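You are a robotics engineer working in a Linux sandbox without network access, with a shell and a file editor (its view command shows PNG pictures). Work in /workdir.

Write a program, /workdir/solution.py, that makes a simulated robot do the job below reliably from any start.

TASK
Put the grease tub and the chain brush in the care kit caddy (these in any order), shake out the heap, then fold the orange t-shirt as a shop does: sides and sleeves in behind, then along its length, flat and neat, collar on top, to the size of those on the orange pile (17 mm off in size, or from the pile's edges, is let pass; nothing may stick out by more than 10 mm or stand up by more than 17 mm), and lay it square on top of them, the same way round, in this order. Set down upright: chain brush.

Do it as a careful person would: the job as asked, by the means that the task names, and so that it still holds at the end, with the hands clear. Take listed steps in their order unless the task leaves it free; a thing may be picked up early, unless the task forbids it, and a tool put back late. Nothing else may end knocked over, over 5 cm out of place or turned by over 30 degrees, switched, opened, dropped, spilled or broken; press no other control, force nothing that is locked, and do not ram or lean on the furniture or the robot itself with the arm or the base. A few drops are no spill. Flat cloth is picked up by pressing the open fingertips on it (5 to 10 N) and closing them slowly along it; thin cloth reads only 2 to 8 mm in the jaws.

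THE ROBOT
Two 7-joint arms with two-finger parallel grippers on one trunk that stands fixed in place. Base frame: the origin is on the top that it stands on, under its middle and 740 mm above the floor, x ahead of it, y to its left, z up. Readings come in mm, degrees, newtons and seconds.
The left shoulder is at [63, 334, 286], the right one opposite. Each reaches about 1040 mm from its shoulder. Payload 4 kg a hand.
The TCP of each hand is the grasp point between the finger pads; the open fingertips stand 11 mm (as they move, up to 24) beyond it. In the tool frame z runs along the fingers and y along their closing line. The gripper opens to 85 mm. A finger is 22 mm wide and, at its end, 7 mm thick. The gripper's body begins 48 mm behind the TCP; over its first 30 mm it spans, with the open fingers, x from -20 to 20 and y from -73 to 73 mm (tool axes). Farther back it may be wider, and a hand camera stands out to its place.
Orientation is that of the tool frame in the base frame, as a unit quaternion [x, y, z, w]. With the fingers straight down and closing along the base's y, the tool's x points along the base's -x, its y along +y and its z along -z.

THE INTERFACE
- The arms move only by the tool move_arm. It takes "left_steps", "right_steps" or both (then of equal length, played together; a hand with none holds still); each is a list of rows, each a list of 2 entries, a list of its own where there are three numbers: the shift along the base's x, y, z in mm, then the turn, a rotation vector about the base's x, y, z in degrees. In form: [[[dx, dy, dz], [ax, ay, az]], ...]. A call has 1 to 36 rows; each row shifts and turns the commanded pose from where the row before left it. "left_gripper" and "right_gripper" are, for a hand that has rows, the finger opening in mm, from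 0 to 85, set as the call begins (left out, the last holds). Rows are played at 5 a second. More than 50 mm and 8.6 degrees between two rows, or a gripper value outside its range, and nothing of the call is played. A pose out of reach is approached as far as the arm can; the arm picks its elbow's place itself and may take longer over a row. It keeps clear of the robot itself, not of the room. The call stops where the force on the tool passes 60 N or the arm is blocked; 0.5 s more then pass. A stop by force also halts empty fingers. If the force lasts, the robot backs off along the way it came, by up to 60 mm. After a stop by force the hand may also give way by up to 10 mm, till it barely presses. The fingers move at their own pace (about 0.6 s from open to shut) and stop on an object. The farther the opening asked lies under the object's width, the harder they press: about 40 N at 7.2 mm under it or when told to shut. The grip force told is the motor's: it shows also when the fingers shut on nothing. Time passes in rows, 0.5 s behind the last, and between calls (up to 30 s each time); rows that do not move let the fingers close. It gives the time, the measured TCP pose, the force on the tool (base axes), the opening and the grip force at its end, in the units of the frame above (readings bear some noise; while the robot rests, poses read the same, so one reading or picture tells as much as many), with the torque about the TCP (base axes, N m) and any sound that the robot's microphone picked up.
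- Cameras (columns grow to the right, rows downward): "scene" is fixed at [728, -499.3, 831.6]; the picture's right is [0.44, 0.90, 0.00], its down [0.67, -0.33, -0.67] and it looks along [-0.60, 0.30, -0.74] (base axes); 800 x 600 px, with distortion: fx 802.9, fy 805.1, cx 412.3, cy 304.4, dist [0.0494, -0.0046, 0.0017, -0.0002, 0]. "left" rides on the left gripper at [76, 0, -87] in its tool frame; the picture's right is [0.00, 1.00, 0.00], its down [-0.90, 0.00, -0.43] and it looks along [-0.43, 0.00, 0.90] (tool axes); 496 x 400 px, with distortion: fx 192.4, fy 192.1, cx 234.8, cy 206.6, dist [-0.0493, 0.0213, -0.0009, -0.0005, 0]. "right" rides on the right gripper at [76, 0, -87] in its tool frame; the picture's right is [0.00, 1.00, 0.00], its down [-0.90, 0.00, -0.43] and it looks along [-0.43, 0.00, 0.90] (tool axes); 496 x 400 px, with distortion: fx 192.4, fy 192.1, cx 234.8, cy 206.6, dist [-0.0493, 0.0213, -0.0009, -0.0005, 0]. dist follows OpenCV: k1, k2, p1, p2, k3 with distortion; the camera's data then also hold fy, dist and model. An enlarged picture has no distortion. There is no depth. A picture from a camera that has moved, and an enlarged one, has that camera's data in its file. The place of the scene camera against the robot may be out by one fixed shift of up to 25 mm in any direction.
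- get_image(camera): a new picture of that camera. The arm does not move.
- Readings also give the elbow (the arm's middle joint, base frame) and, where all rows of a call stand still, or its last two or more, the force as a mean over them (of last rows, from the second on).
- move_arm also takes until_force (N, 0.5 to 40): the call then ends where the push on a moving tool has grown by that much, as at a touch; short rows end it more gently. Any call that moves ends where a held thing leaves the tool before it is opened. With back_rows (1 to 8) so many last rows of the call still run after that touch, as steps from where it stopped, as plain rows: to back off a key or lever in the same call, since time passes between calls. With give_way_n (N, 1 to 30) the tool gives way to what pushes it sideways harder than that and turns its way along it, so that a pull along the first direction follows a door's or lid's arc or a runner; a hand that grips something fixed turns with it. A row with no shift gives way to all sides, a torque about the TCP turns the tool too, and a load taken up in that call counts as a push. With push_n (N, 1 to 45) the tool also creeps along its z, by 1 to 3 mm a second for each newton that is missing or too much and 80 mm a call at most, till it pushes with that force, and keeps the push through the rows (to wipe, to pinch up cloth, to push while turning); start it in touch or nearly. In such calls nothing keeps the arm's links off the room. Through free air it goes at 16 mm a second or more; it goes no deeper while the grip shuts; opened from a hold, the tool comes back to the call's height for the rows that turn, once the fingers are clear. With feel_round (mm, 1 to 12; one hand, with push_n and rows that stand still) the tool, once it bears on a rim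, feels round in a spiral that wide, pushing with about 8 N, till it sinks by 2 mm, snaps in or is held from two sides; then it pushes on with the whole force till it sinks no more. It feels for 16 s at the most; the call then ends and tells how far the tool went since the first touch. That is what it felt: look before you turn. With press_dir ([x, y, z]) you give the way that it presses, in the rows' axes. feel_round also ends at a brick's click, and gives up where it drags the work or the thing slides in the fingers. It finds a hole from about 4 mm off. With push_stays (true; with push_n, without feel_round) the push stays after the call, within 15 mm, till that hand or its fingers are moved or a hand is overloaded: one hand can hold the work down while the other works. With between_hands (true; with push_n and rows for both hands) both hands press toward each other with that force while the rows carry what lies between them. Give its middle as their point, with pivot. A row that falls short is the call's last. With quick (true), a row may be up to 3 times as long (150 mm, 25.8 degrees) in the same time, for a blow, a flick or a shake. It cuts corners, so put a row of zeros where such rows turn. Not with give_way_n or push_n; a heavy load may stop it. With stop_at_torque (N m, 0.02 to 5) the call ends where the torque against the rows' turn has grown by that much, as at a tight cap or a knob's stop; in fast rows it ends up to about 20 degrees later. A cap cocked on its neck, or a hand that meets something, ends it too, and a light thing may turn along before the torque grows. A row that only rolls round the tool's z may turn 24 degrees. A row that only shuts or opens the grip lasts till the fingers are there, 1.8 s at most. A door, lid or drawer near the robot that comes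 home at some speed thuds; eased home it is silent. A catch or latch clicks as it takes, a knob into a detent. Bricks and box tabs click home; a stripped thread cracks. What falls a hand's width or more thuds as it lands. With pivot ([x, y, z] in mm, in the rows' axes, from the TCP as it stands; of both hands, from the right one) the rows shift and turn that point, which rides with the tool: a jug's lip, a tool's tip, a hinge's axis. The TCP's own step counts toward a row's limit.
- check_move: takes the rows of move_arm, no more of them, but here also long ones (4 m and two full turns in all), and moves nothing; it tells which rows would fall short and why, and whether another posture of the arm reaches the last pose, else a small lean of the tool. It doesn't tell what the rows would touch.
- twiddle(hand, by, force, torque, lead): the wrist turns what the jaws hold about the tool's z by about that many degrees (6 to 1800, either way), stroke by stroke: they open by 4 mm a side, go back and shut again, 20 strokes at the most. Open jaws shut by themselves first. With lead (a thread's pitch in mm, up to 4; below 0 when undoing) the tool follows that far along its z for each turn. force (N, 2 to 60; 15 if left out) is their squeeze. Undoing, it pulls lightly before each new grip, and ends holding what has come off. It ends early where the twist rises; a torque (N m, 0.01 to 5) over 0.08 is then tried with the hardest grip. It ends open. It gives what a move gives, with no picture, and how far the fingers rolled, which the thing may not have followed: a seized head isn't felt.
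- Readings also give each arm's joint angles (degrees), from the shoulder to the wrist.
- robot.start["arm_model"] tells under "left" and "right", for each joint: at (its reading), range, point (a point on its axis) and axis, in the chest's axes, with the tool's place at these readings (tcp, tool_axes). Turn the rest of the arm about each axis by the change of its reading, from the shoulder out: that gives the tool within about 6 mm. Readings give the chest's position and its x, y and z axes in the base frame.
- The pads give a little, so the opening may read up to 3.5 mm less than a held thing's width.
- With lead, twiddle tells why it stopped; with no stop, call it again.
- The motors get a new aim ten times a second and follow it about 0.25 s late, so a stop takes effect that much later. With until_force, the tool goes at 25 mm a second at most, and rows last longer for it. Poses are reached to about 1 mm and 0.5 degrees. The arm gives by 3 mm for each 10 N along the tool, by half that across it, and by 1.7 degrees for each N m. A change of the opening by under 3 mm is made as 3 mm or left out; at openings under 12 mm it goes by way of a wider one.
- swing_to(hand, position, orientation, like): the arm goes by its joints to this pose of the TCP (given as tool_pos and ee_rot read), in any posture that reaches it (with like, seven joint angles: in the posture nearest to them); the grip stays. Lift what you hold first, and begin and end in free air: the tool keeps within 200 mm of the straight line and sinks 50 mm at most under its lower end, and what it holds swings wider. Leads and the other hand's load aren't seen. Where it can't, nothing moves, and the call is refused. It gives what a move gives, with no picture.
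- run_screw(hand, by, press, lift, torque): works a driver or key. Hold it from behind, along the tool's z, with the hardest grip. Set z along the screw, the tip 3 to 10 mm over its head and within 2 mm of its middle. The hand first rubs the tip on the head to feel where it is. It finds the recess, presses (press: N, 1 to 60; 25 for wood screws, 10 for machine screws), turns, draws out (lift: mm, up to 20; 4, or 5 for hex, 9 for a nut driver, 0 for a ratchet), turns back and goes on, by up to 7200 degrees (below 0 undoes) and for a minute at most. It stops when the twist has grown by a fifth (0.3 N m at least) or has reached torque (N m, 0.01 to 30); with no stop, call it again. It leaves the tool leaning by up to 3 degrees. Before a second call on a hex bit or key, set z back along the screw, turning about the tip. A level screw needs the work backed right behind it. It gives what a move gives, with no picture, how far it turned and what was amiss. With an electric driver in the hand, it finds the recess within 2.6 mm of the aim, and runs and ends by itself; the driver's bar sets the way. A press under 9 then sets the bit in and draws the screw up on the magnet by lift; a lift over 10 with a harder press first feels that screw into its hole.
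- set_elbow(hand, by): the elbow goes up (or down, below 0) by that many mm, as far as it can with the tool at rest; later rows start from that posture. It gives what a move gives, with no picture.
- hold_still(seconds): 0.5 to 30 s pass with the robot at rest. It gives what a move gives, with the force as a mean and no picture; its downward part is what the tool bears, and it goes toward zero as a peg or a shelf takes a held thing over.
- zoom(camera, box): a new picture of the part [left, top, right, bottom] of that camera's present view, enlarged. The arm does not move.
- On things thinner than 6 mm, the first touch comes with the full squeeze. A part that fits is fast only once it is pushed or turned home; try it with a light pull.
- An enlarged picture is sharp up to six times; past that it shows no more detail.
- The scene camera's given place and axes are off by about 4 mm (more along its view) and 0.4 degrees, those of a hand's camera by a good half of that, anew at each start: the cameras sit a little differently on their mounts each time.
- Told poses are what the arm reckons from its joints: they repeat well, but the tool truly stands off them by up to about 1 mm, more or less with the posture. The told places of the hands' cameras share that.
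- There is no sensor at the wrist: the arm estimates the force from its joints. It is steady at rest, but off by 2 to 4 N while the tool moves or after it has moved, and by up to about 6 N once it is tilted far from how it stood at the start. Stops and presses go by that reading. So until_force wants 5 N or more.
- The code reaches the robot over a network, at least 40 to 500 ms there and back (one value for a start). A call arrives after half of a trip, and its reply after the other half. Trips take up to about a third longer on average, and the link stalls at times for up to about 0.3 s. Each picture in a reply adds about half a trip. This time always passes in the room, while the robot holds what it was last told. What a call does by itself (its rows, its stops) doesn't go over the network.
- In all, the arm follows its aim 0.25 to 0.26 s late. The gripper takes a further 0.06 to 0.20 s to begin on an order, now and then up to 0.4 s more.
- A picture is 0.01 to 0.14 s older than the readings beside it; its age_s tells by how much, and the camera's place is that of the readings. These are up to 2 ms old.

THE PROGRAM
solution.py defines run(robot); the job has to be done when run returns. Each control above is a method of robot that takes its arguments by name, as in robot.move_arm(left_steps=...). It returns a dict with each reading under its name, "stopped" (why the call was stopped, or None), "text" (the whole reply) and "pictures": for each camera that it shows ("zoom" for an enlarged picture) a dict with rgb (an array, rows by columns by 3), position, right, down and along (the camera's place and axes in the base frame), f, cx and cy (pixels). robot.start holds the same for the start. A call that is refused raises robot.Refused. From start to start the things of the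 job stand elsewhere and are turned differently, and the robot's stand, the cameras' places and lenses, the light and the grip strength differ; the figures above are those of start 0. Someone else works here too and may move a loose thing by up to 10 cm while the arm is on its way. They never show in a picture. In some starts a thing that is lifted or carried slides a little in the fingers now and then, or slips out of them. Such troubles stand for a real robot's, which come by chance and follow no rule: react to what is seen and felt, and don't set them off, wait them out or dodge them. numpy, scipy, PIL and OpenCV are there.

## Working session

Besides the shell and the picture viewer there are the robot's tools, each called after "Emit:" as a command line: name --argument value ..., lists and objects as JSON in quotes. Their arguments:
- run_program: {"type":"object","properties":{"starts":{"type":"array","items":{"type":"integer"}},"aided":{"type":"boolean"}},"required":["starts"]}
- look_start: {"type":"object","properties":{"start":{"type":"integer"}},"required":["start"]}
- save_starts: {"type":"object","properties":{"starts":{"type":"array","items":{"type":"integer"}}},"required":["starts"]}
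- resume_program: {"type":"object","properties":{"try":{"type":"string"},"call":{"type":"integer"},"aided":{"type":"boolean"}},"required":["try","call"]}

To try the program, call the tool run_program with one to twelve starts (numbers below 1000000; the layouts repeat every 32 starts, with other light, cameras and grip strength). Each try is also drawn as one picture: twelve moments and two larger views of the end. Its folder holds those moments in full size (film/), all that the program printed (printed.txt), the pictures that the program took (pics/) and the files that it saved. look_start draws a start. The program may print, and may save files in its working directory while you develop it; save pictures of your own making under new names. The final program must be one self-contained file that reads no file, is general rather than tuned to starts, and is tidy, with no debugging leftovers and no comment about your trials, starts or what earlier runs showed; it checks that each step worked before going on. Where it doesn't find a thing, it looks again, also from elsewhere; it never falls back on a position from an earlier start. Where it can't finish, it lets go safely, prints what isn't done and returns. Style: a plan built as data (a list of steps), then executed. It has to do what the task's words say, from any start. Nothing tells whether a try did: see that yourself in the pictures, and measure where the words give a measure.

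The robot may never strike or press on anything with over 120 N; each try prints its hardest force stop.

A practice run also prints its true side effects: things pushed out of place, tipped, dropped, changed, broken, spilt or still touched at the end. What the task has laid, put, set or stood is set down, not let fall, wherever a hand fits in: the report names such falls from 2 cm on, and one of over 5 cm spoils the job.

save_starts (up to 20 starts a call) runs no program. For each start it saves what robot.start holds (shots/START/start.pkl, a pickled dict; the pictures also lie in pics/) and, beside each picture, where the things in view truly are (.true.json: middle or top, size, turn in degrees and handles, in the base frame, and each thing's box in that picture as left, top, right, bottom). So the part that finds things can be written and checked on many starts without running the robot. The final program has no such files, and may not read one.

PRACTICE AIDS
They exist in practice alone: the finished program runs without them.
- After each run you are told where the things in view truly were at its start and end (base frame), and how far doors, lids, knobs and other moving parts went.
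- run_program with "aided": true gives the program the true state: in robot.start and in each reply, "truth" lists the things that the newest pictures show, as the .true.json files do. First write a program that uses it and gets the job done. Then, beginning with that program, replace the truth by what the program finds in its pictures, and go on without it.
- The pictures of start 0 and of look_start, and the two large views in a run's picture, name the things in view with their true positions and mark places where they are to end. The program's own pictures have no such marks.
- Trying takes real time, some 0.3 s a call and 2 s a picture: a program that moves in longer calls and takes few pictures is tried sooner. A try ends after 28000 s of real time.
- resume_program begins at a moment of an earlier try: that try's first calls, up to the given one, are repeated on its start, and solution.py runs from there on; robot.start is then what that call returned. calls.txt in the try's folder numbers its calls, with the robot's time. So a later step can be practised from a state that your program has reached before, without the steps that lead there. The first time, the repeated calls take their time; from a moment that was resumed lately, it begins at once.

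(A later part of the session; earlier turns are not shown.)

Emit:
run_program --starts '[0,1,2,3,4,6,8,9,11,13,16,17]' --aided true

```text
start 0: the program ran to its end; ended at 166 s after 68 calls; force stops 0; side effects: club tee is still touched; picture: runs/030_start0/film.png
truly, at the start (base frame, mm): grease tub middle [244.0, -254.0, 19.0], turned -53.0 degrees; care kit caddy top [268.0, -436.0, 4.0], turned -45.0 degrees; chain brush middle [182.0, -317.0, 18.0], turned -50.0 degrees; orange t-shirt middle [267.0, 55.0, 22.0], its own corners (two of the hem, then the upper outer ends) [[224.0, 89.0, 3.0], [274.0, 54.0, 2.0], [227.0, -3.0, 1.0], [350.0, 146.0, 2.0]], the middle of its top edge [320.0, 30.0, 2.0], 22% lying open; yellow polishing cloth middle [482.0, -190.0, 16.0], its own corners [[506.0, -205.0, 1.0], [440.0, -266.0, 1.0], [548.0, -249.0, 48.0], [583.0, -112.0, 1.0]], 27% lying open; care kit caddy middle [299.0, -405.0, 11.0], turned -45.0 degrees; wash bottle middle [329.0, -170.0, 49.0], turned -45.0 degrees; oil bottle middle [285.0, -214.0, 44.0], turned -45.0 degrees; bottle cap middle [142.0, -357.0, 10.0], turned -45.0 degrees; bottle cap middle [108.0, -391.0, 10.0], turned -45.0 degrees
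truly, at the end (base frame, mm): grease tub middle [314.0, -428.0, 23.0], turned -53.0 degrees; care kit caddy top [268.0, -436.0, 4.0], turned -45.0 degrees; chain brush middle [182.0, -317.0, 18.0], turned -50.0 degrees; orange t-shirt middle [363.0, 41.0, 205.0], its own corners (two of the hem, then the upper outer ends) [[484.0, -56.0, 12.0], [256.0, 136.0, 7.0], [193.0, 165.0, 334.0], [522.0, -87.0, 353.0]], the middle of its top edge [320.0, -5.0, 213.0], 22% lying open; yellow polishing cloth middle [482.0, -190.0, 16.0], its own corners [[506.0, -205.0, 1.0], [440.0, -266.0, 1.0], [548.0, -249.0, 48.0], [583.0, -112.0, 1.0]], 27% lying open; wash bottle middle [329.0, -170.0, 49.0], turned -45.0 degrees; oil bottle middle [285.0, -214.0, 44.0], turned -45.0 degrees
TROUBLE put the chain brush in the caddy the chain brush is no longer where it was seen
TROUBLE put the chain brush in the caddy the chain brush is no longer where it was seen
TROUBLE put the chain brush in the caddy the chain brush is no longer where it was seen
TROUBLE shake the shirt by its sleeves stopped in row 11 (left hand): the arm was blocked (upper arm on something outside); the commanded pose is now the measured one

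start 1: the program ran to its end; ended at 106 s after 50 calls; force stops 0; side effects: club tee is still touched; picture: runs/030_start1/film.png
truly, at the start (base frame, mm): grease tub middle [354.0, -359.0, 19.0], turned -55.0 degrees; care kit caddy top [375.0, -542.0, 4.0], turned -45.0 degrees; chain brush middle [296.0, -424.0, 18.0], turned -60.0 degrees; orange t-shirt middle [402.0, -88.0, 22.0], its own corners (two of the hem, then the upper outer ends) [[354.0, -59.0, 3.0], [409.0, -89.0, 2.0], [368.0, -150.0, 1.0], [473.0, 12.0, 2.0]], the middle of its top edge [457.0, -107.0, 2.0], 22% lying open; care kit caddy middle [405.0, -511.0, 11.0], turned -45.0 degrees; oil bottle middle [391.0, -320.0, 44.0], turned -45.0 degrees; bottle cap middle [248.0, -463.0, 10.0], turned -45.0 degrees; wash bottle middle [435.0, -276.0, 49.0], turned -45.0 degrees; bottle cap middle [214.0, -497.0, 10.0], turned -45.0 degrees; yellow polishing cloth middle [588.0, -296.0, 16.0], its own corners [[612.0, -311.0, 1.0], [546.0, -372.0, 1.0], [654.0, -355.0, 48.0], [689.0, -218.0, 1.0]], 27% lying open
truly, at the end (base frame, mm): grease tub middle [423.0, -533.0, 23.0], turned -55.0 degrees; care kit caddy top [375.0, -542.0, 4.0], turned -45.0 degrees; chain brush middle [341.0, -540.0, 22.0], turned -61.0 degrees; orange t-shirt middle [359.0, 44.0, 209.0], its own corners (two of the hem, then the upper outer ends) [[466.0, -64.0, 17.0], [247.0, 139.0, 10.0], [190.0, 165.0, 342.0], [519.0, -87.0, 360.0]], the middle of its top edge [317.0, -18.0, 230.0], 24% lying open; wash bottle middle [435.0, -276.0, 49.0], turned -45.0 degrees; yellow polishing cloth middle [588.0, -296.0, 16.0], its own corners [[612.0, -311.0, 1.0], [546.0, -372.0, 1.0],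 [654.0, -355.0, 48.0], [689.0, -218.0, 1.0]], 27% lying open; oil bottle middle [391.0, -320.0, 44.0], turned -45.0 degrees
TROUBLE shake the shirt by its sleeves stopped in row 13 (left hand): the arm was blocked (upper arm on something outside); the commanded pose is now the measured one

start 2: the program ran to its end; ended at 280 s after 123 calls; force stops 0; side effects: none; picture: runs/030_start2/film.png
truly, at the start (base frame, mm): grease tub middle [289.0, -304.0, 19.0], turned -46.0 degrees; care kit caddy top [304.0, -471.0, 4.0], turned -45.0 degrees; chain brush middle [212.0, -334.0, 18.0], turned -53.0 degrees; orange t-shirt middle [325.0, 12.0, 22.0], its own corners (two of the hem, then the upper outer ends) [[270.0, 20.0, 3.0], [331.0, 15.0, 2.0], [319.0, -58.0, 1.0], [350.0, 133.0, 2.0]], the middle of its top edge [382.0, 17.0, 2.0], 22% lying open; care kit caddy middle [334.0, -441.0, 11.0], turned -45.0 degrees; wash bottle middle [364.0, -206.0, 49.0], turned -45.0 degrees; yellow polishing cloth middle [517.0, -226.0, 16.0], its own corners [[541.0, -240.0, 1.0], [475.0, -301.0, 1.0], [583.0, -285.0, 48.0], [618.0, -148.0, 1.0]], 27% lying open; oil bottle middle [320.0, -250.0, 44.0], turned -45.0 degrees; bottle cap middle [177.0, -392.0, 10.0], turned -45.0 degrees
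truly, at the end (base frame, mm): grease tub middle [354.0, -465.0, 23.0], turned -46.0 degrees; care kit caddy top [304.0, -471.0, 4.0], turned -45.0 degrees; chain brush middle [271.0, -469.0, 22.0], turned -54.0 degrees; orange t-shirt middle [-144.0, 206.0, 80.0], its own corners (two of the hem, then the upper outer ends) [[-95.0, 270.0, 64.0], [-108.0, 157.0, 64.0], [-87.0, 244.0, 64.0], [-85.0, 207.0, 83.0]], the middle of its top edge [-44.0, 236.0, 53.0], 25% lying open; oil bottle middle [320.0, -250.0, 44.0], turned -45.0 degrees; wash bottle middle [364.0, -206.0, 49.0], turned -45.0 degrees; care kit caddy middle [334.0, -441.0, 11.0], turned -45.0 degrees; yellow polishing cloth middle [517.0, -226.0, 16.0], its own corners [[541.0, -240.0, 1.0], [475.0, -301.0, 1.0], [583.0, -285.0, 48.0], [618.0, -148.0, 1.0]], 27% lying open; folded orange t-shirt middle [-156.0, 198.0, 52.0], turned -70.0 degrees; folded orange t-shirt middle [-148.0, 201.0, 31.0], turned -68.0 degrees; bottle cap middle [177.0, -392.0, 10.0], turned -45.0 degrees; folded orange t-shirt middle [-158.0, 205.0, 10.0], turned -71.0 degrees; bottle cap middle [144.0, -426.0, 10.0], turned -45.0 degrees

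start 3: the program ran to its end; ended at 188 s after 71 calls; force stops 0; side effects: club tee is still touched; picture: runs/030_start3/film.png
truly, at the start (base frame, mm): grease tub middle [246.0, -273.0, 19.0], turned -40.0 degrees; care kit caddy top [268.0, -436.0, 4.0], turned -45.0 degrees; chain brush middle [191.0, -323.0, 18.0], turned -43.0 degrees; orange t-shirt middle [372.0, 0.0, 22.0], its own corners (two of the hem, then the upper outer ends) [[321.0, 22.0, 3.0], [379.0, 0.0, 2.0], [347.0, -66.0, 1.0], [429.0, 109.0, 2.0]], the middle of its top edge [429.0, -11.0, 2.0], 22% lying open; care kit caddy middle [299.0, -405.0, 11.0], turned -45.0 degrees; yellow polishing cloth middle [482.0, -190.0, 16.0], its own corners [[506.0, -205.0, 1.0], [440.0, -266.0, 1.0], [548.0, -249.0, 48.0], [583.0, -112.0, 1.0]], 27% lying open; wash bottle middle [329.0, -170.0, 49.0], turned -45.0 degrees; oil bottle middle [285.0, -214.0, 44.0], turned -45.0 degrees; bottle cap middle [142.0, -357.0, 10.0], turned -45.0 degrees; bottle cap middle [108.0, -391.0, 10.0], turned -45.0 degrees
truly, at the end (base frame, mm): grease tub middle [322.0, -429.0, 23.0], turned -40.0 degrees; care kit caddy top [268.0, -436.0, 4.0], turned -45.0 degrees; chain brush middle [191.0, -323.0, 18.0], turned -43.0 degrees; orange t-shirt middle [358.0, 53.0, 226.0], its own corners (two of the hem, then the upper outer ends) [[472.0, -44.0, 25.0], [245.0, 152.0, 29.0], [187.0, 184.0, 349.0], [519.0, -92.0, 370.0]], the middle of its top edge [328.0, 6.0, 238.0], 22% lying open; yellow polishing cloth middle [482.0, -190.0, 16.0], its own corners [[506.0, -205.0, 1.0], [440.0, -266.0, 1.0], [548.0, -249.0, 48.0], [583.0, -112.0, 1.0]], 27% lying open; wash bottle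 middle [329.0, -170.0, 49.0], turned -45.0 degrees; oil bottle middle [285.0, -214.0, 44.0], turned -45.0 degrees
TROUBLE put the chain brush in the caddy the chain brush is no longer where it was seen
TROUBLE put the chain brush in the caddy the chain brush is no longer where it was seen
TROUBLE put the chain brush in the caddy the chain brush is no longer where it was seen
TROUBLE shake the shirt by its sleeves stopped in row 12 (left hand): the arm was blocked (upper arm on something outside); the commanded pose is now the measured one

start 4: the program ran to its end; ended at 303 s after 131 calls; force stops 0; side effects: none; picture: runs/030_start4/film.png
truly, at the start (base frame, mm): grease tub middle [284.0, -301.0, 19.0], turned -38.0 degrees; care kit caddy top [304.0, -471.0, 4.0], turned -45.0 degrees; chain brush middle [210.0, -347.0, 18.0], turned -47.0 degrees; orange t-shirt middle [338.0, 0.0, 22.0], its own corners (two of the hem, then the upper outer ends) [[293.0, 32.0, 3.0], [346.0, 0.0, 2.0], [302.0, -59.0, 1.0], [416.0, 96.0, 2.0]], the middle of its top edge [392.0, -21.0, 2.0], 22% lying open; care kit caddy middle [334.0, -441.0, 11.0], turned -45.0 degrees; wash bottle middle [364.0, -206.0, 49.0], turned -45.0 degrees; yellow polishing cloth middle [517.0, -226.0, 16.0], its own corners [[541.0, -240.0, 1.0], [475.0, -301.0, 1.0], [583.0, -285.0, 48.0], [618.0, -148.0, 1.0]], 27% lying open; oil bottle middle [320.0, -250.0, 44.0], turned -45.0 degrees
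truly, at the end (base frame, mm): grease tub middle [352.0, -461.0, 23.0], turned -38.0 degrees; care kit caddy top [304.0, -471.0, 4.0], turned -45.0 degrees; chain brush middle [271.0, -463.0, 22.0], turned -46.0 degrees; orange t-shirt middle [-251.0, 92.0, 79.0], its own corners (two of the hem, then the upper outer ends) [[-238.0, 200.0, 75.0], [-171.0, 116.0, 71.0], [-257.0, 135.0, 86.0], [-203.0, 116.0, 93.0]], the middle of its top edge [-166.0, 162.0, 64.0], 26% lying open; oil bottle middle [320.0, -250.0, 44.0], turned -45.0 degrees; wash bottle middle [364.0, -206.0, 49.0], turned -45.0 degrees; care kit caddy middle [334.0, -441.0, 11.0], turned -45.0 degrees; yellow polishing cloth middle [517.0, -226.0, 16.0], its own corners [[541.0, -240.0, 1.0], [475.0, -301.0, 1.0], [583.0, -285.0, 48.0], [618.0, -148.0, 1.0]], 27% lying open; folded orange t-shirt middle [-235.0, 118.0, 52.0], turned -43.0 degrees; folded orange t-shirt middle [-226.0, 128.0, 31.0], turned -42.0 degrees; bottle cap middle [177.0, -392.0, 10.0], turned -45.0 degrees; folded orange t-shirt middle [-233.0, 125.0, 10.0], turned -45.0 degrees; bottle cap middle [144.0, -426.0, 10.0], turned -45.0 degrees

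start 6: the program ran to its end; ended at 91 s after 43 calls; force stops 0; side effects: club tee is still touched; picture: runs/030_start6/film.png
truly, at the start (base frame, mm): grease tub middle [278.0, -289.0, 19.0], turned -22.0 degrees; care kit caddy top [304.0, -471.0, 4.0], turned -45.0 degrees; chain brush middle [235.0, -355.0, 18.0], turned -61.0 degrees; orange t-shirt middle [308.0, -2.0, 22.0], its own corners (two of the hem, then the upper outer ends) [[259.0, 24.0, 3.0], [315.0, -2.0, 2.0], [279.0, -66.0, 1.0], [373.0, 103.0, 2.0]], the middle of its top edge [364.0, -17.0, 2.0], 22% lying open; yellow polishing cloth middle [517.0, -226.0, 16.0], its own corners [[541.0, -240.0, 1.0], [475.0, -301.0, 1.0], [583.0, -285.0, 48.0], [618.0, -148.0, 1.0]], 27% lying open; wash bottle middle [364.0, -206.0, 49.0], turned -45.0 degrees; care kit caddy middle [334.0, -441.0, 11.0], turned -45.0 degrees; oil bottle middle [320.0, -250.0, 44.0], turned -45.0 degrees; bottle cap middle [177.0, -392.0, 10.0], turned -45.0 degrees; bottle cap middle [144.0, -426.0, 10.0], turned -45.0 degrees
truly, at the end (base frame, mm): grease tub middle [353.0, -467.0, 23.0], turned -22.0 degrees; care kit caddy top [304.0, -471.0, 4.0], turned -45.0 degrees; chain brush middle [270.0, -474.0, 22.0], turned -61.0 degrees; orange t-shirt middle [301.0, 6.0, 31.0], its own corners (two of the hem, then the upper outer ends) [[242.0, 59.0, 61.0], [311.0, 3.0, 2.0], [279.0, -65.0, 1.0], [358.0, 110.0, 2.0]], the middle of its top edge [362.0, -15.0, 3.0], 21% lying open; wash bottle middle [364.0, -206.0, 49.0], turned -45.0 degrees; oil bottle middle [320.0, -250.0, 44.0], turned -45.0 degrees; yellow polishing cloth middle [517.0, -226.0, 16.0], its own corners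 [[541.0, -240.0, 1.0], [475.0, -301.0, 1.0], [583.0, -285.0, 48.0], [618.0, -148.0, 1.0]], 27% lying open; folded orange t-shirt middle [-162.0, 221.0, 52.0], turned -35.0 degrees; folded orange t-shirt middle [-158.0, 233.0, 31.0], turned -34.0 degrees; folded orange t-shirt middle [-165.0, 231.0, 10.0], turned -37.0 degrees
TROUBLE open the heap stopped in row 4 (right hand): the held thing left the tool; the commanded pose is now the measured one

start 8: the program ran to its end; ended at 112 s after 51 calls; force stops 0; side effects: club tee is still touched; picture: runs/030_start8/film.png
truly, at the start (base frame, mm): grease tub middle [302.0, -320.0, 19.0], turned -44.0 degrees; care kit caddy top [339.0, -507.0, 4.0], turned -45.0 degrees; chain brush middle [260.0, -393.0, 18.0], turned -39.0 degrees; orange t-shirt middle [348.0, -29.0, 22.0], its own corners (two of the hem, then the upper outer ends) [[299.0, -3.0, 3.0], [355.0, -29.0, 2.0], [319.0, -93.0, 1.0], [412.0, 76.0, 2.0]], the middle of its top edge [404.0, -44.0, 2.0], 22% lying open; care kit caddy middle [370.0, -476.0, 11.0], turned -45.0 degrees; oil bottle middle [356.0, -285.0, 44.0], turned -45.0 degrees; yellow polishing cloth middle [553.0, -261.0, 16.0], its own corners [[576.0, -275.0, 1.0], [511.0, -337.0, 1.0], [618.0, -320.0, 48.0], [653.0, -183.0, 1.0]], 27% lying open; wash bottle middle [400.0, -241.0, 49.0], turned -45.0 degrees; bottle cap middle [213.0, -428.0, 10.0], turned -45.0 degrees; bottle cap middle [179.0, -462.0, 10.0], turned -45.0 degrees
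truly, at the end (base frame, mm): grease tub middle [388.0, -500.0, 23.0], turned -44.0 degrees; care kit caddy top [339.0, -507.0, 4.0], turned -45.0 degrees; chain brush middle [305.0, -507.0, 22.0], turned -39.0 degrees; orange t-shirt middle [360.0, 47.0, 214.0], its own corners (two of the hem, then the upper outer ends) [[479.0, -54.0, 18.0], [248.0, 140.0, 14.0], [187.0, 173.0, 340.0], [520.0, -88.0, 365.0]], the middle of its top edge [320.0, -9.0, 232.0], 23% lying open; wash bottle middle [400.0, -241.0, 49.0], turned -45.0 degrees; yellow polishing cloth middle [553.0, -261.0, 16.0], its own corners [[576.0, -275.0, 1.0], [511.0, -337.0, 1.0], [618.0, -320.0, 48.0], [653.0, -183.0, 1.0]], 27% lying open; oil bottle middle [356.0, -285.0, 44.0], turned -45.0 degrees
TROUBLE shake the shirt by its sleeves stopped in row 12 (left hand): the arm was blocked (upper arm on something outside); the commanded pose is now the measured one

start 9: the program ran to its end; ended at 268 s after 124 calls; force stops 0; side effects: none; picture: runs/030_start9/film.png
truly, at the start (base frame, mm): grease tub middle [285.0, -294.0, 19.0], turned -27.0 degrees; care kit caddy top [304.0, -471.0, 4.0], turned -45.0 degrees; chain brush middle [216.0, -347.0, 18.0], turned -57.0 degrees; orange t-shirt middle [384.0, -10.0, 22.0], its own corners (two of the hem, then the upper outer ends) [[329.0, -1.0, 3.0], [391.0, -8.0, 2.0], [376.0, -80.0, 1.0], [412.0, 110.0, 2.0]], the middle of its top edge [442.0, -7.0, 2.0], 22% lying open; care kit caddy middle [334.0, -441.0, 11.0], turned -45.0 degrees; wash bottle middle [364.0, -206.0, 49.0], turned -45.0 degrees; yellow polishing cloth middle [517.0, -226.0, 16.0], its own corners [[541.0, -240.0, 1.0], [475.0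, -301.0, 1.0], [583.0, -285.0, 48.0], [618.0, -148.0, 1.0]], 27% lying open; oil bottle middle [320.0, -250.0, 44.0], turned -45.0 degrees
truly, at the end (base frame, mm): grease tub middle [354.0, -462.0, 23.0], turned -27.0 degrees; care kit caddy top [304.0, -471.0, 4.0], turned -45.0 degrees; chain brush middle [270.0, -468.0, 22.0], turned -56.0 degrees; orange t-shirt middle [-235.0, 229.0, 73.0], its own corners (two of the hem, then the upper outer ends) [[-187.0, 295.0, 65.0], [-172.0, 232.0, 68.0], [-228.0, 251.0, 83.0], [-190.0, 369.0, 5.0]], the middle of its top edge [-157.0, 274.0, 64.0], 28% lying open; oil bottle middle [320.0, -250.0, 44.0], turned -45.0 degrees; wash bottle middle [364.0, -206.0, 49.0], turned -45.0 degrees; care kit caddy middle [334.0, -441.0, 11.0], turned -45.0 degrees; yellow polishing cloth middle [517.0, -226.0, 16.0], its own corners [[541.0, -240.0, 1.0], [475.0, -301.0, 1.0], [583.0, -285.0, 48.0], [618.0, -148.0, 1.0]], 27% lying open; folded orange t-shirt middle [-222.0, 226.0, 52.0], turned -61.0 degrees; folded orange t-shirt middle [-210.0, 226.0, 31.0], turned -60.0 degrees; bottle cap middle [177.0, -392.0, 10.0], turned -45.0 degrees; folded orange t-shirt middle [-220.0, 229.0, 10.0], turned -63.0 degrees; bottle cap middle [144.0, -426.0, 10.0], turned -45.0 degrees

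start 11: the program ran to its end; ended at 127 s after 54 calls; force stops 0; side effects: club tee is still touched; picture: runs/030_start11/film.png
truly, at the start (base frame, mm): grease tub middle [276.0, -302.0, 19.0], turned -38.0 degrees; care kit caddy top [304.0, -471.0, 4.0], turned -45.0 degrees; chain brush middle [229.0, -352.0, 18.0], turned -41.0 degrees; orange t-shirt middle [322.0, 13.0, 22.0], its own corners (two of the hem, then the upper outer ends) [[267.0, 25.0, 3.0], [329.0, 16.0, 2.0], [311.0, -56.0, 1.0], [356.0, 132.0, 2.0]], the middle of its top edge [380.0, 14.0, 2.0], 22% lying open; wash bottle middle [364.0, -206.0, 49.0], turned -45.0 degrees; oil bottle middle [320.0, -250.0, 44.0], turned -45.0 degrees; care kit caddy middle [335.0, -440.0, 11.0], turned -45.0 degrees; yellow polishing cloth middle [517.0, -225.0, 16.0], its own corners [[541.0, -240.0, 1.0], [476.0, -301.0, 1.0], [583.0, -285.0, 48.0], [618.0, -147.0, 1.0]], 27% lying open; bottle cap middle [178.0, -392.0, 10.0], turned -45.0 degrees; bottle cap middle [144.0, -426.0, 10.0], turned -45.0 degrees
truly, at the end (base frame, mm): grease tub middle [354.0, -461.0, 23.0], turned -38.0 degrees; care kit caddy top [304.0, -471.0, 4.0], turned -45.0 degrees; chain brush middle [272.0, -466.0, 22.0], turned -43.0 degrees; orange t-shirt middle [389.0, 110.0, 220.0], its own corners (two of the hem, then the upper outer ends) [[487.0, 3.0, 12.0], [288.0, 217.0, 20.0], [215.0, 275.0, 342.0], [556.0, -64.0, 344.0]], the middle of its top edge [373.0, 94.0, 233.0], 16% lying open; yellow polishing cloth middle [517.0, -225.0, 16.0], its own corners [[541.0, -240.0, 1.0], [476.0, -301.0, 1.0], [583.0, -285.0, 48.0], [618.0, -147.0, 1.0]], 27% lying open; wash bottle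 middle [364.0, -206.0, 49.0], turned -45.0 degrees; oil bottle middle [320.0, -250.0, 44.0], turned -45.0 degrees
TROUBLE shake the shirt by its sleeves stopped in row 5 (left hand): the arm was blocked (upper arm on something outside); the commanded pose is now the measured one

start 13: the program ran to its end; ended at 139 s after 62 calls; force stops 0; side effects: club tee is still touched; picture: runs/030_start13/film.png
truly, at the start (base frame, mm): grease tub middle [274.0, -300.0, 19.0], turned -55.0 degrees; care kit caddy top [304.0, -471.0, 4.0], turned -45.0 degrees; chain brush middle [239.0, -363.0, 18.0], turned -43.0 degrees; orange t-shirt middle [337.0, 16.0, 22.0], its own corners (two of the hem, then the upper outer ends) [[290.0, 47.0, 3.0], [344.0, 16.0, 2.0], [301.0, -44.0, 1.0], [411.0, 115.0, 2.0]], the middle of its top edge [391.0, -4.0, 2.0], 22% lying open; wash bottle middle [364.0, -206.0, 49.0], turned -45.0 degrees; care kit caddy middle [335.0, -440.0, 11.0], turned -45.0 degrees; yellow polishing cloth middle [517.0, -225.0, 16.0], its own corners [[541.0, -240.0, 1.0], [476.0, -301.0, 1.0], [583.0, -285.0, 48.0], [618.0, -147.0, 1.0]], 27% lying open; oil bottle middle [320.0, -250.0, 44.0], turned -45.0 degrees
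truly, at the end (base frame, mm): grease tub middle [351.0, -464.0, 23.0], turned -57.0 degrees; care kit caddy top [304.0, -471.0, 4.0], turned -45.0 degrees; chain brush middle [267.0, -470.0, 22.0], turned -45.0 degrees; orange t-shirt middle [379.0, 32.0, 181.0], its own corners (two of the hem, then the upper outer ends) [[509.0, -62.0, 3.0], [325.0, 145.0, 2.0], [198.0, 138.0, 302.0], [527.0, -82.0, 333.0]], the middle of its top edge [334.0, -23.0, 187.0], 25% lying open; yellow polishing cloth middle [517.0, -225.0, 16.0], its own corners [[541.0, -240.0, 1.0], [476.0, -301.0, 1.0], [583.0, -285.0, 48.0], [618.0, -147.0, 1.0]], 27% lying open; wash bottle middle [364.0, -206.0, 49.0], turned -45.0 degrees; oil bottle middle [320.0, -250.0, 44.0], turned -45.0 degrees
TROUBLE put the grease tub in the caddy the fingers met something on their way to the grease tub
TROUBLE shake the shirt by its sleeves stopped in row 11 (left hand): the arm was blocked (upper arm on something outside); the commanded pose is now the measured one

start 16: the program ran to its end; ended at 183 s after 71 calls; force stops 0; side effects: club tee is still touched; picture: runs/030_start16/film.png
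truly, at the start (base frame, mm): grease tub middle [251.0, -258.0, 19.0], turned -53.0 degrees; care kit caddy top [268.0, -436.0, 4.0], turned -45.0 degrees; chain brush middle [195.0, -305.0, 18.0], turned -58.0 degrees; orange t-shirt middle [290.0, 35.0, 22.0], its own corners (two of the hem, then the upper outer ends) [[249.0, 72.0, 3.0], [297.0, 33.0, 2.0], [247.0, -20.0, 1.0], [378.0, 121.0, 1.0]], the middle of its top edge [341.0, 7.0, 2.0], 22% lying open; care kit caddy middle [299.0, -405.0, 11.0], turned -45.0 degrees; wash bottle middle [329.0, -170.0, 49.0], turned -45.0 degrees; yellow polishing cloth middle [482.0, -190.0, 16.0], its own corners [[506.0, -205.0, 1.0], [440.0, -266.0, 1.0], [548.0, -249.0, 48.0], [583.0, -112.0, 1.0]], 27% lying open; oil bottle middle [285.0, -214.0, 44.0], turned -45.0 degrees; bottle cap middle [142.0, -357.0, 10.0], turned -45.0 degrees
truly, at the end (base frame, mm): grease tub middle [322.0, -431.0, 23.0], turned -56.0 degrees; care kit caddy top [268.0, -436.0, 4.0], turned -45.0 degrees; chain brush middle [195.0, -305.0, 18.0], turned -58.0 degrees; orange t-shirt middle [389.0, 114.0, 223.0], its own corners (two of the hem, then the upper outer ends) [[489.0, 16.0, 12.0], [279.0, 230.0, 28.0], [221.0, 272.0, 344.0], [560.0, -65.0, 342.0]], the middle of its top edge [358.0, 72.0, 246.0], 22% lying open; yellow polishing cloth middle [482.0, -190.0, 16.0], its own corners [[506.0, -205.0, 1.0], [440.0, -266.0, 1.0], [548.0, -249.0, 48.0], [583.0, -112.0, 1.0]], 27% lying open; wash bottle middle [329.0, -170.0, 49.0], turned -45.0 degrees
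TROUBLE put the chain brush in the caddy the chain brush is no longer where it was seen
TROUBLE put the chain brush in the caddy the chain brush is no longer where it was seen
TROUBLE put the chain brush in the caddy the chain brush is no longer where it was seen
TROUBLE shake the shirt by its sleeves stopped in row 5 (left hand): the arm was blocked (upper arm on something outside); the commanded pose is now the measured one

start 17: the program ran to its end; ended at 254 s after 122 calls; force stops 0; side effects: none; picture: runs/030_start17/film.png
truly, at the start (base frame, mm): grease tub middle [356.0, -370.0, 19.0], turned -90.0 degrees; care kit caddy top [374.0, -542.0, 4.0], turned -45.0 degrees; chain brush middle [293.0, -427.0, 18.0], turned -72.0 degrees; orange t-shirt middle [448.0, -73.0, 22.0], its own corners (two of the hem, then the upper outer ends) [[399.0, -47.0, 3.0], [455.0, -72.0, 2.0], [420.0, -137.0, 1.0], [512.0, 33.0, 2.0]], the middle of its top edge [504.0, -87.0, 2.0], 22% lying open; care kit caddy middle [405.0, -511.0, 11.0], turned -45.0 degrees; bottle cap middle [248.0, -463.0, 10.0], turned -45.0 degrees; wash bottle middle [435.0, -276.0, 49.0], turned -45.0 degrees; bottle cap middle [214.0, -497.0, 10.0], turned -45.0 degrees; oil bottle middle [391.0, -320.0, 44.0], turned -45.0 degrees; yellow polishing cloth middle [588.0, -296.0, 16.0], its own corners [[612.0, -311.0, 1.0], [546.0, -372.0, 1.0], [654.0, -356.0, 48.0], [689.0, -218.0, 1.0]], 27% lying open
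truly, at the end (base frame, mm): grease tub middle [422.0, -531.0, 23.0], turned -90.0 degrees; care kit caddy top [374.0, -542.0, 4.0], turned -45.0 degrees; chain brush middle [337.0, -536.0, 22.0], turned -72.0 degrees; orange t-shirt middle [-148.0, 136.0, 79.0], its own corners (two of the hem, then the upper outer ends) [[-141.0, 235.0, 68.0], [-75.0, 201.0, 69.0], [-119.0, 140.0, 80.0], [-121.0, 148.0, 81.0]], the middle of its top edge [-96.0, 227.0, 64.0], 24% lying open; oil bottle middle [391.0, -320.0, 44.0], turned -45.0 degrees; wash bottle middle [435.0, -276.0, 49.0], turned -45.0 degrees; folded orange t-shirt middle [-141.0, 156.0, 52.0], turned -23.0 degrees; care kit caddy middle [405.0, -511.0, 11.0], turned -45.0 degrees; yellow polishing cloth middle [588.0, -296.0, 16.0], its own corners [[612.0, -311.0, 1.0], [546.0, -372.0, 1.0], [654.0, -356.0, 48.0], [689.0, -218.0, 1.0]], 27% lying open; bottle cap middle [248.0, -463.0, 10.0], turned -45.0 degrees; folded orange t-shirt middle [-133.0, 162.0, 31.0], turned -22.0 degrees; folded orange t-shirt middle [-141.0, 160.0, 10.0], turned -24.0 degrees; bottle cap middle [214.0, -497.0, 10.0], turned -45.0 degrees
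```

```bash
cd /workdir; cut -c1-170 runs/030_start1/log.txt | grep -v "^#[0-9]* r \|pic" | tail -32; echo; head -5 runs/030_start1/log.txt | cut -c1-170; grep -h "^#[0-9]* l" runs/022_start11/log.txt | cut -c1-170 | head -22
```

```text
#1 l 14 r  3 t3.7 [-50, 180, 306, -60, 0, 0] e0.6 F [0, -1, 0] gap 40.5  sw-24 q7 49 
#2 swing left [ 33. -23. -26. 117. -10.  84.  49.] [ 75. -20.  -2. 117.  -1.  82.  28.] 6.5 [-0.2  0.   0.   0.   0.1 -0. ]  gap 40.5
caddy 0.49
hover grease tub [506.  -2.  12.  90.   0.   0.] [-0.8 -1.7]
   > stopped in row 7 (right hand): the force on the tool changed by as much as was asked; the commanded pose now lies on the row's line, as far along as the tool got
caddy 0.49
hover chain brush [511. -90.  12.  74.   0.   0.] [-2.3 -1.3]
   > stopped in row 7 (right hand): the force on the tool changed by as much as was asked; the commanded pose now lies on the row's line, as far along as the tool got
caddy 0.49
#35 l  8 r  3 t65.0 [246, 224, 150, -10, 0, 0] e0.5 F [0, -1, 1] gap 40.5  sw-5 q7 10 
#36 l  7 r  7 t67.2 [247, 224, 1, -10, 0, 0] e1.5 F [2, 0, 5] gap 40.5  sw-4 q7 13 
#37 l  2 r 25 t69.9 [247, 223, 3, -10, 0, 0] e3.3 F [2, -1, 6] gap 3.9  sw-4 q7 13 
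#38 l  6 r 21 t71.9 [238, 226, 13, -10, 0, 4] e0.9 F [2, 0, 3] gap 3.9  sw-7 q7 8 
#41 l 22 r 75 t82.1 [61, 122, 477, 0, 0, 0] e2.1 F [1, -1, 1] gap 3.9  sw0 q7 -31 
#42 l 16 r 59 t86.9 [71, 386, 22, 0, 0, 4] e1.8 F [2, -1, 0] gap 3.9  sw-8 q7 40 TIGHT {'wall': (9, 16)}
#43 l  2 r 21 t89.2 [71, 387, 21, 0, 0, 4] e2.0 F [2, -1, 0] gap 40.0  sw-8 q7 40 TIGHT {'wall': (4, 0)}
#44 l 13 r 32 t92.6 [115, 194, 219, -60, 0, 0] e0.6 F [2, 0, 1] gap 40.0  sw-1 q7 46 TIGHT {'wall': (4, 0)}
#47 l 16 r 32 t97.2 [140, 142, 151, 65, 0, 0] e1.5 F [1, -2, 0] gap 40.0  sw-10 q7 -73 
#48 l  7 r 19 t99.4 [141, 140, 1, 65, 0, 0] e1.5 F [1, 0, 4] gap 40.0  sw-10 q7 -59 
#49 l  2 r 22 t101.9 [140, 140, 2, 65, 0, 0] e2.7 F [0, 0, 8] gap 3.7  sw-10 q7 -59 
   > the left upper arm leant on something, up to 44 N
   > hardest press of base, trunk or arm so far: 38 N
   > stopped in row 13 (left hand): the arm was blocked (upper arm on something outside); the commanded pose is now the measured one
#50 l 14 r 39 t106.0 [17, 251, 334, 19, 0, -3] e94.7 F [1, 0, 2] gap 3.7  sw18 q7 -36 
TROUBLE stopped in row 13 (left hand): the arm was blocked (upper arm on something outside); the commanded pose is now the measured one

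== make room call 0 pic 0
#1 l 14 r  3 t3.7 [-50, 180, 306, -60, 0, 0] e0.6 F [0, -1, 0] gap 40.5  sw-24 q7 49 
#2 swing left [ 33. -23. -26. 117. -10.  84.  49.] [ 75. -20.  -2. 117.  -1.  82.  28.] 6.5 [-0.2  0.   0.   0.   0.1 -0. ]  gap 40.5
== find the care kit call 2 pic 0
#3 r 33 r 10 t13.9 [489, -79, 359, 90, 0, 0] e0.8 F [1, 0, 1] gap 85.1  sw-11 q7 52 
#1 l 32 r  9 t7.2 [-50, 181, 305, -60, 0, 0] e1.3 F [1, -2, 1] gap 40.3  sw-9 q7 34 
#6 l  9 r  2 t12.9 [122, 205, 150, 10, 0, 0] e0.9 F [-2, -1, 1] gap 40.3  sw2 q7 -25 
#7 l  7 r  5 t15.1 [123, 205, 1, 9, 0, 0] e1.4 F [-1, -2, 6] gap 40.8  sw2 q7 -29 
#8 l  2 r  9 t16.6 [123, 204, 2, 9, 1, 0] e3.1 F [-1, -1, 7] gap 4.4  sw2 q7 -29 
#9 l  6 r 17 t19.3 [113, 204, 12, 9, 0, 4] e0.5 F [0, 0, -2] gap 4.4  sw0 q7 -34 
#12 l 22 r 41 t30.1 [59, 121, 476, 0, 0, 0] e1.2 F [-1, 0, 0] gap 4.4  sw0 q7 -31 
#13 l 16 r 31 t34.9 [70, 385, 21, 0, 0, 13] e0.4 F [-1, -1, 1] gap 4.4  sw-7 q7 -16 
#14 l  2 r  8 t36.5 [70, 385, 21, 0, 0, 13] e0.4 F [-1, -1, 0] gap 40.0  sw-7 q7 -16 
#15 l 13 r 22 t40.0 [115, 193, 219, -60, 0, 0] e0.4 F [0, 1, -1] gap 40.0  sw2 q7 43 
#18 l 16 r 22 t44.8 [141, 159, 150, 64, 0, 0] e1.0 F [-1, 0, 1] gap 40.0  sw0 q7 -81 
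#19 l  7 r 13 t46.9 [140, 159, 1, 64, 0, 0] e1.4 F [-1, 0, 5] gap 40.3  sw0 q7 -79 
#20 l  2 r 36 t52.8 [140, 159, 2, 64, 0, 0] e2.8 F [-2, 2, 9] gap 4.4  sw0 q7 -79 
#21 l 12 r 23 t56.0 [-30, 290, 405, 0, 0, 0] e1.1 F [1, -1, -2] gap 4.4  sw15 q7 -8 
#22 l  6 r 17 t58.5 [-31, 289, 406, 0, 0, 0] e1.4 F [1, 2, 0] gap 4.4 {'quick': True} sw14 q7 -8 
#23 l 17 r 26 t62.8 [-11, 195, 14, 0, -7, 11] e1.8 F [-1, -1, 1] gap 4.4  sw0 q7 -45 
#24 l  2 r 10 t64.3 [-11, 195, 15, 0, -6, 11] e1.4 F [0, -1, 1] gap 40.3  sw0 q7 -45 
#25 l 20 r 11 t69.3 [198, 366, 269, -90, 4, 7] e1.7 F [-1, 0, 0] gap 40.3  sw-2 q7 98 
#28 l 12 r  4 t73.9 [49, 353, 130, 0, 0, 0] e0.7 F [0, 0, 2] gap 40.3  sw-2 q7 22 
#29 l  5 r  4 t75.7 [49, 353, 2, 0, -4, 0] e1.6 F [0, 1, 10] gap 32.8  sw-5 q7 37 
#30 l  2 r 10 t77.2 [49, 353, 2, 0, -4, 0] e2.2 F [2, -1, 9] gap 2.1  sw-5 q7 37 
#31 l 12 r 19 t81.2 [42, 300, 478, 0, 4, 0] e1.6 F [0, 0, -1] gap 2.1  sw6 q7 1 
#32 l  6 r 12 t83.8 [42, 300, 478, 0, 4, 0] e1.6 F [1, -1, 0] gap 2.1 {'quick': True} sw6 q7 1 
```

```bash
cd /workdir && tail -3 runs/030_start1/calls.txt | cut -c1-600; ls runs/030_start1/film; grep -h "swing\|leant\|hardest" runs/030_start*/log.txt | cut -c1-160 | sort | uniq | head -70
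```

```text
48 99.4 s move_arm
49 101.9 s move_arm
50 106.0 s move_arm
00_0s.png
01_14s.png
02_19s.png
03_32s.png
04_40s.png
05_51s.png
06_56s.png
07_67s.png
08_74s.png
09_89s.png
10_97s.png
11_106s.png
   > hardest press of base, trunk or arm so far: 31 N
   > hardest press of base, trunk or arm so far: 38 N
   > hardest press of base, trunk or arm so far: 47 N
   > hardest press of base, trunk or arm so far: 60 N
   > hardest press of base, trunk or arm so far: 61 N
   > the left upper arm leant on something, up to 30 N
   > the left upper arm leant on something, up to 32 N
   > the left upper arm leant on something, up to 34 N
   > the left upper arm leant on something, up to 44 N
   > the left upper arm leant on something, up to 52 N
   > the left upper arm leant on something, up to 61 N
   > the left upper arm leant on something, up to 62 N
   > the left upper arm leant on something, up to 7 N
#102 swing left [143. -11.  -1.  97.  -0.  93.  20.] [ 68. -11.   3.  97.   0.  94.  19.] 215.6 [ 0.4  0.5  0.2 -0.1  0.   0. ]  gap 30.3
#103 swing left [143. -11.  -1.  97.  -0.  93.  21.] [ 68. -11.   3.  97.   1.  94.  19.] 246.2 [-0.  -0.4 -0.1 -0.1 -0.1  0.1]  gap 29.6
#104 swing left [ 44. -11. -16.  97.  -3.  94.  25.] [144. -11.  -1.  97.   0.  94.  21.] 260.2 [-0.2 -0.4 -0.3 -0.2  0.2  0. ]  gap 30.0
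#104 swing left [144. -11.   0.  97.  -0.  94.  21.] [ 68. -11.   2.  97.   1.  94.  19.] 229.3 [ 0.1 -0.1  0.2 -0.1  0.1  0.2]  gap 29.7
#108 swing left [ 61. -11.  -3.  97.  -1.  94.  96.] [130. -11.  -3.  97.  -0.  94.  96.] 236.1 [ 0.7  0.2 -0.1 -0.1  0.1  0.1]  gap 6.3
#109 swing left [ 62. -11.  -2.  97.  -0.  94.  96.] [130. -11.  -3.  97.  -1.  94.  96.] 262.2 [-0.6 -1.1  0.6  0.1  0.   0. ]  gap 4.4
#110 swing left [ 65. -10.   0.  97.   0.  94.  95.] [129. -11.  -4.  97.  -1.  94.  97.] 248.7 [-0.2 -0.4  0.1 -0.2  0.   0. ]  gap 6.3
#111 swing left [144. -11.  -0.  97.  -0.  93.  21.] [ 67. -11.   2.  98.   0.  93.  20.] 268.8 [-0.2 -0.4 -0.7  0.2  0.1 -0.1]  gap 30.0
#117 swing left [ 64. -11.  -1.  98.   0.  94.  95.] [130. -11.  -4.  97.  -1.  93.  97.] 284.5 [-0.  -0.1 -0.3 -0.1 -0.  -0.3]  gap 6.1
#18 swing right [ -10.   20.  -34.  117.   14.   71. -175.] [  17.   16.    0.  118.    6.   70. -163.] 43.8 [ 0.2 -0.2  0.2  0.2  0.1 -0.1]  gap 40.0
#19 swing right [-104.  -33. -101.  120.  -15.   70. -124.] [  23.   14.   -1.  122.    9.   68. -167.] 51.2 [ 0.3  0.2  0.3 -0.2 -0.2  0.1]  gap 39.5
#19 swing right [-105.  -46.  -88.  120.  -26.   82. -107.] [  21.   14.   -1.  121.    4.   69. -164.] 46.5 [ 0.1  0.7 -0.   0.   0.1  0.1]  gap 40.1
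#19 swing right [-108.  -62.  -75.  118.  -34.   94.  -98.] [  22.   16.    0.  119.    4.   70. -171.] 49.1 [ 0.   0.2 -0.3 -0.2 -0.2 -0.1]  gap 39.9
#19 swing right [-28.  16. -44. 120.  16.  68.   3.] [  8.  11.  -0. 121.   7.  66.  16.] 43.6 [-0.3  0.  -0.2  0.  -0.  -0.1]  gap 40.5
#2 swing left [ 13. -28. -34. 116. -15.  87.  62.] [ 76. -20.  -1. 117.  -1.  82.  28.] 7.3 [ 0.2  0.1  0.1  0.  -0.  -0.2]  gap 40.2
#2 swing left [ 33. -23. -26. 117. -10.  84.  49.] [ 75. -20.  -2. 117.  -1.  82.  28.] 6.5 [-0.2  0.   0.   0.   0.1 -0. ]  gap 40.5
#2 swing left [ 35. -23. -25. 117. -10.  84.  48.] [ 75. -20.  -2. 117.  -1.  82.  28.] 6.5 [-0.1 -0.  -0.3  0.  -0.  -0.1]  gap 40.3
#2 swing left [ 47. -21. -19. 117.  -7.  83.  41.] [ 76. -19.  -2. 117.  -0.  82.  28.] 5.9 [ 0.2  0.4  0.   0.  -0.1  0.1]  gap 40.3
#2 swing left [ 49. -21. -18. 117.  -6.  83.  40.] [ 76. -20.  -2. 117.  -0.  82.  27.] 5.6 [-0.3  0.1  0.5  0.2 -0.1  0. ]  gap 40.5
#20 swing right [ -13.   21.  -44.  118.   21.   72. -175.] [  22.   16.    1.  119.   10.   68. -159.] 50.2 [-0.1 -0.1  0.2  0.2 -0.1 -0.2]  gap 40.0
#21 swing right [ -97.  -39.  -93.  121.  -21.   75. -118.] [  29.   13.   -0.  122.    7.   68. -168.] 57.3 [-0.5  0.2 -0.  -0.2 -0.1  0. ]  gap 40.0
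#25 swing right [ 52. -20.  47. 102.  14.  91.  39.] [-16. -10.   2. 101.   0.  89.  62.] 59.6 [ 0.1 -0.1  0.1 -0.1 -0.2  0.1]  gap 40.1
#25 swing right [ 62. -24.  50. 103.  18.  93.  32.] [-16. -10.   1. 101.   0.  89.  62.] 63.1 [ 0.3 -0.2  0.1 -0.1 -0.3 -0. ]  gap 39.9
#27 swing right [ 58. -22.  49. 102.  16.  92.  35.] [-16. -10.   1. 101.   0.  89.  62.] 73.4 [-0.5  0.1 -0.2  0.  -0.  -0.1]  gap 40.0
#29 swing right [-108.  -32. -103.  120.  -17.   74. -123.] [  20.   14.   -1.  121.    4.   69. -162.] 74.1 [-0.3 -0.2 -0.2  0.2 -0.3  0. ]  gap 40.1
#29 swing right [-110.  -32. -107.  118.  -17.   75. -135.] [  22.   15.    1.  119.    3.   69. -172.] 78.4 [-0.6  0.3 -0.1 -0.2 -0.3  0.2]  gap 39.9
#29 swing right [-17.  11. -37. 121.  15.  68.  17.] [ 11.   8.  -5. 122.  10.  67.  24.] 60.2 [ 0.3 -0.3 -0.5  0.3 -0.  -0.2]  gap 39.9
#3 swing right [ 36. -16.  39. 102.  10.  90.  47.] [-14. -10.   3. 102.   0.  88.  62.] 14.2 [-0.  -0.4 -0.1 -0.2  0.   0.1]  gap 85.3
#3 swing right [ 75. -32.  51. 103.  24.  98.  20.] [-16. -10.   1. 101.   0.  88.  62.] 15.5 [ 0.5  0.4  0.   0.   0.2 -0.1]  gap 85.2
#30 swing right [ -5.  -2. -37.  91.  -1.  90.  13.] [32. -2. -2. 92. -0. 91. 11.] 55.1 [ 0.4 -0.   0.4  0.   0.   0.1]  gap 39.6
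#31 swing right [ -99.  -33. -101.  120.  -16.   72. -127.] [  28.   13.   -0.  122.    7.   68. -168.] 88.5 [-0.3 -0.1  0.2 -0.  -0.1  0. ]  gap 40.0
#31 swing right [-37.  -2. -66.  90.  -2.  91.  15.] [25. -2. -9. 92. -0. 90. 11.] 62.1 [0.2 0.2 0.1 0.  0.  0.1]  gap 40.3
#31 swing right [-41.  -3. -70.  90.  -2.  91.  16.] [26. -2. -8. 92. -0. 91. 11.] 59.9 [-0.3 -0.4 -0.1 -0.1  0.2 -0.1]  gap 40.9
#32 swing right [ -4.  -2. -36.  91.  -2.  90.  13.] [ 23.  -2. -10.  92.  -0.  91.  12.] 68.0 [ 0.4 -0.4  0.  -0.1 -0.1 -0.1]  gap 40.8
#35 swing right [ 54. -20.  48. 102.  15.  92.  37.] [-15. -10.   2. 101.   0.  88.  62.] 87.3 [ 0.   0.1  0.  -0.2  0.2  0.2]  gap 40.1
#35 swing right [ 66. -27.  51. 102.  20.  95.  28.] [-16. -10.   1. 102.   0.  88.  62.] 92.6 [-0.5  0.1 -0.4  0.  -0.1  0. ]  gap 39.9
#37 swing right [ 58. -22.  49. 102.  17.  93.  35.] [-15. -10.   2. 101.   0.  88.  62.] 103.4 [-0.4  0.4 -0.3  0.  -0.1  0. ]  gap 40.0
#39 swing right [-109.  -29. -108.  120.  -15.   72. -128.] [  21.   14.   -0.  121.    4.   69. -163.] 102.1 [-0.3 -0.1 -0.4  0.1 -0.2 -0. ]  gap 40.1
#39 swing right [-111.  -30. -110.  118.  -15.   74. -137.] [  21.   15.   -1.  119.    4.   70. -172.] 108.1 [-0.3 -0.1  0.4 -0.1 -0.2  0.2]  gap 39.9
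#4 swing right [ 45. -17.  44. 102.  12.  90.  43.] [-15. -10.   2. 101.   0.  89.  62.] 17.6 [0.2 0.4 0.2 0.  0.  0.1]  gap 85.3
#41 swing right [ -98.  -34.  -99.  121.  -17.   72. -125.] [  28.   13.   -1.  122.    7.   68. -168.] 118.3 [-0.4  0.4  0.2  0.1 -0.1  0.2]  gap 40.0
#42 swing right [ -2.  -2. -35.  91.  -1.  91.  12.] [34. -2. -0. 92.  0. 91. 11.] 83.5 [ 0.1 -0.2  0.4  0.1  0.1 -0.1]  gap 39.9
#45 swing right [ 53. -20.  47. 102.  14.  92.  38.] [-15. -10.   2. 101.   0.  88.  62.] 115.3 [ 0.   0.5 -0.3 -0.2  0.   0.1]  gap 40.1
#45 swing right [ 66. -27.  51. 102.  20.  95.  28.] [-15. -10.   2. 101.   0.  88.  62.] 122.3 [ 0.   0.4 -0.2  0.   0.   0.1]  gap 39.9
#47 swing right [ 63. -25.  50. 102.  18.  94.  31.] [-16. -10.   2. 101.   0.  88.  62.] 133.2 [ 0.3  0.1  0.3 -0.1  0.1  0.1]  gap 40.0
#49 swing right [  2.  -2. -30.  91.  -1.  91.  13.] [29. -2. -5. 92. -0. 91. 11.] 128.6 [-0.4  0.2  0.5  0.   0.1 -0. ]  gap 39.9
#51 swing right [  2.  -2. -30.  91.  -1.  91.  13.] [32. -2. -2. 92.  0. 90. 11.] 140.7 [ 0.1  0.2  0.1 -0.1  0.1  0.1]  gap 40.0
#58 swing right [ 23.  45. -31.  74.  23.  67.  82.] [38. 41. -1. 75.  1. 64. 98.] 132.7 [ 0.5 -0.5  0.2  0.1  0.2 -0.1]  gap 39.6
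#59 swing right [ 26.  44. -24.  74.  18.  66.  85.] [39. 41. -0. 75.  1. 64. 98.] 124.2 [ 0.3  0.4  0.4  0.3  0.3 -0. ]  gap 40.3
#6 swing right [ 16.  13.  42. 122. -20.  66. 158.] [-20.  11.  -1. 120. -13.  63. 146.] 19.5 [ 0.1 -0.1 -0.2  0.1  0.1 -0. ]  gap 60.0
#6 swing right [-33.   2. -44. 124.   2.  59.   4.] [-15.   1. -25. 124.   1.  59.   4.] 18.6 [ 0.2  0.2 -0.3  0.1 -0.   0.1]  gap 60.0
#6 swing right [-37.   5. -50. 124.   4.  57.  -0.] [  8.   2.  -2. 126.   0.  57.   4.] 17.5 [ 0.1  0.   0.5 -0.1 -0.1 -0.2]  gap 60.4
#65 swing right [ 19.  47. -38.  74.  29.  69.  77.] [38. 41.  0. 75.  0. 64. 98.] 147.7 [ 0.1 -0.3  0.1  0.1 -0.  -0.3]  gap 40.1
#7 swing right [-28.   8. -42. 122.   6.  60.  -3.] [  6.   5.  -4. 123.   1.  60.   4.] 21.7 [ 0.6 -0.2  0.5 -0.3  0.1  0.2]  gap 60.5
#7 swing right [-32.  10. -47. 121.   8.  61.  -4.] [  9.   6.  -0. 122.   1.  60.   5.] 21.2 [ 0.3 -0.1 -0.2  0.2 -0.2 -0.1]  gap 60.1
#8 swing right [  5.   7. -30. 121.  10.  65.  19.] [ 28.   6.  -5. 122.   7.  64.  23.] 24.9 [-0.4  0.1 -0.5 -0.1 -0.1 -0.1]  gap 60.0
#91 swing left [103.   8.  57.  78.  -6.  97.  88.] [58.  6.  3. 77. -1. 97. 80.] 223.8 [ 0.  -0.4 -0.3 -0.1 -0.1 -0.2]  gap 30.4
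```

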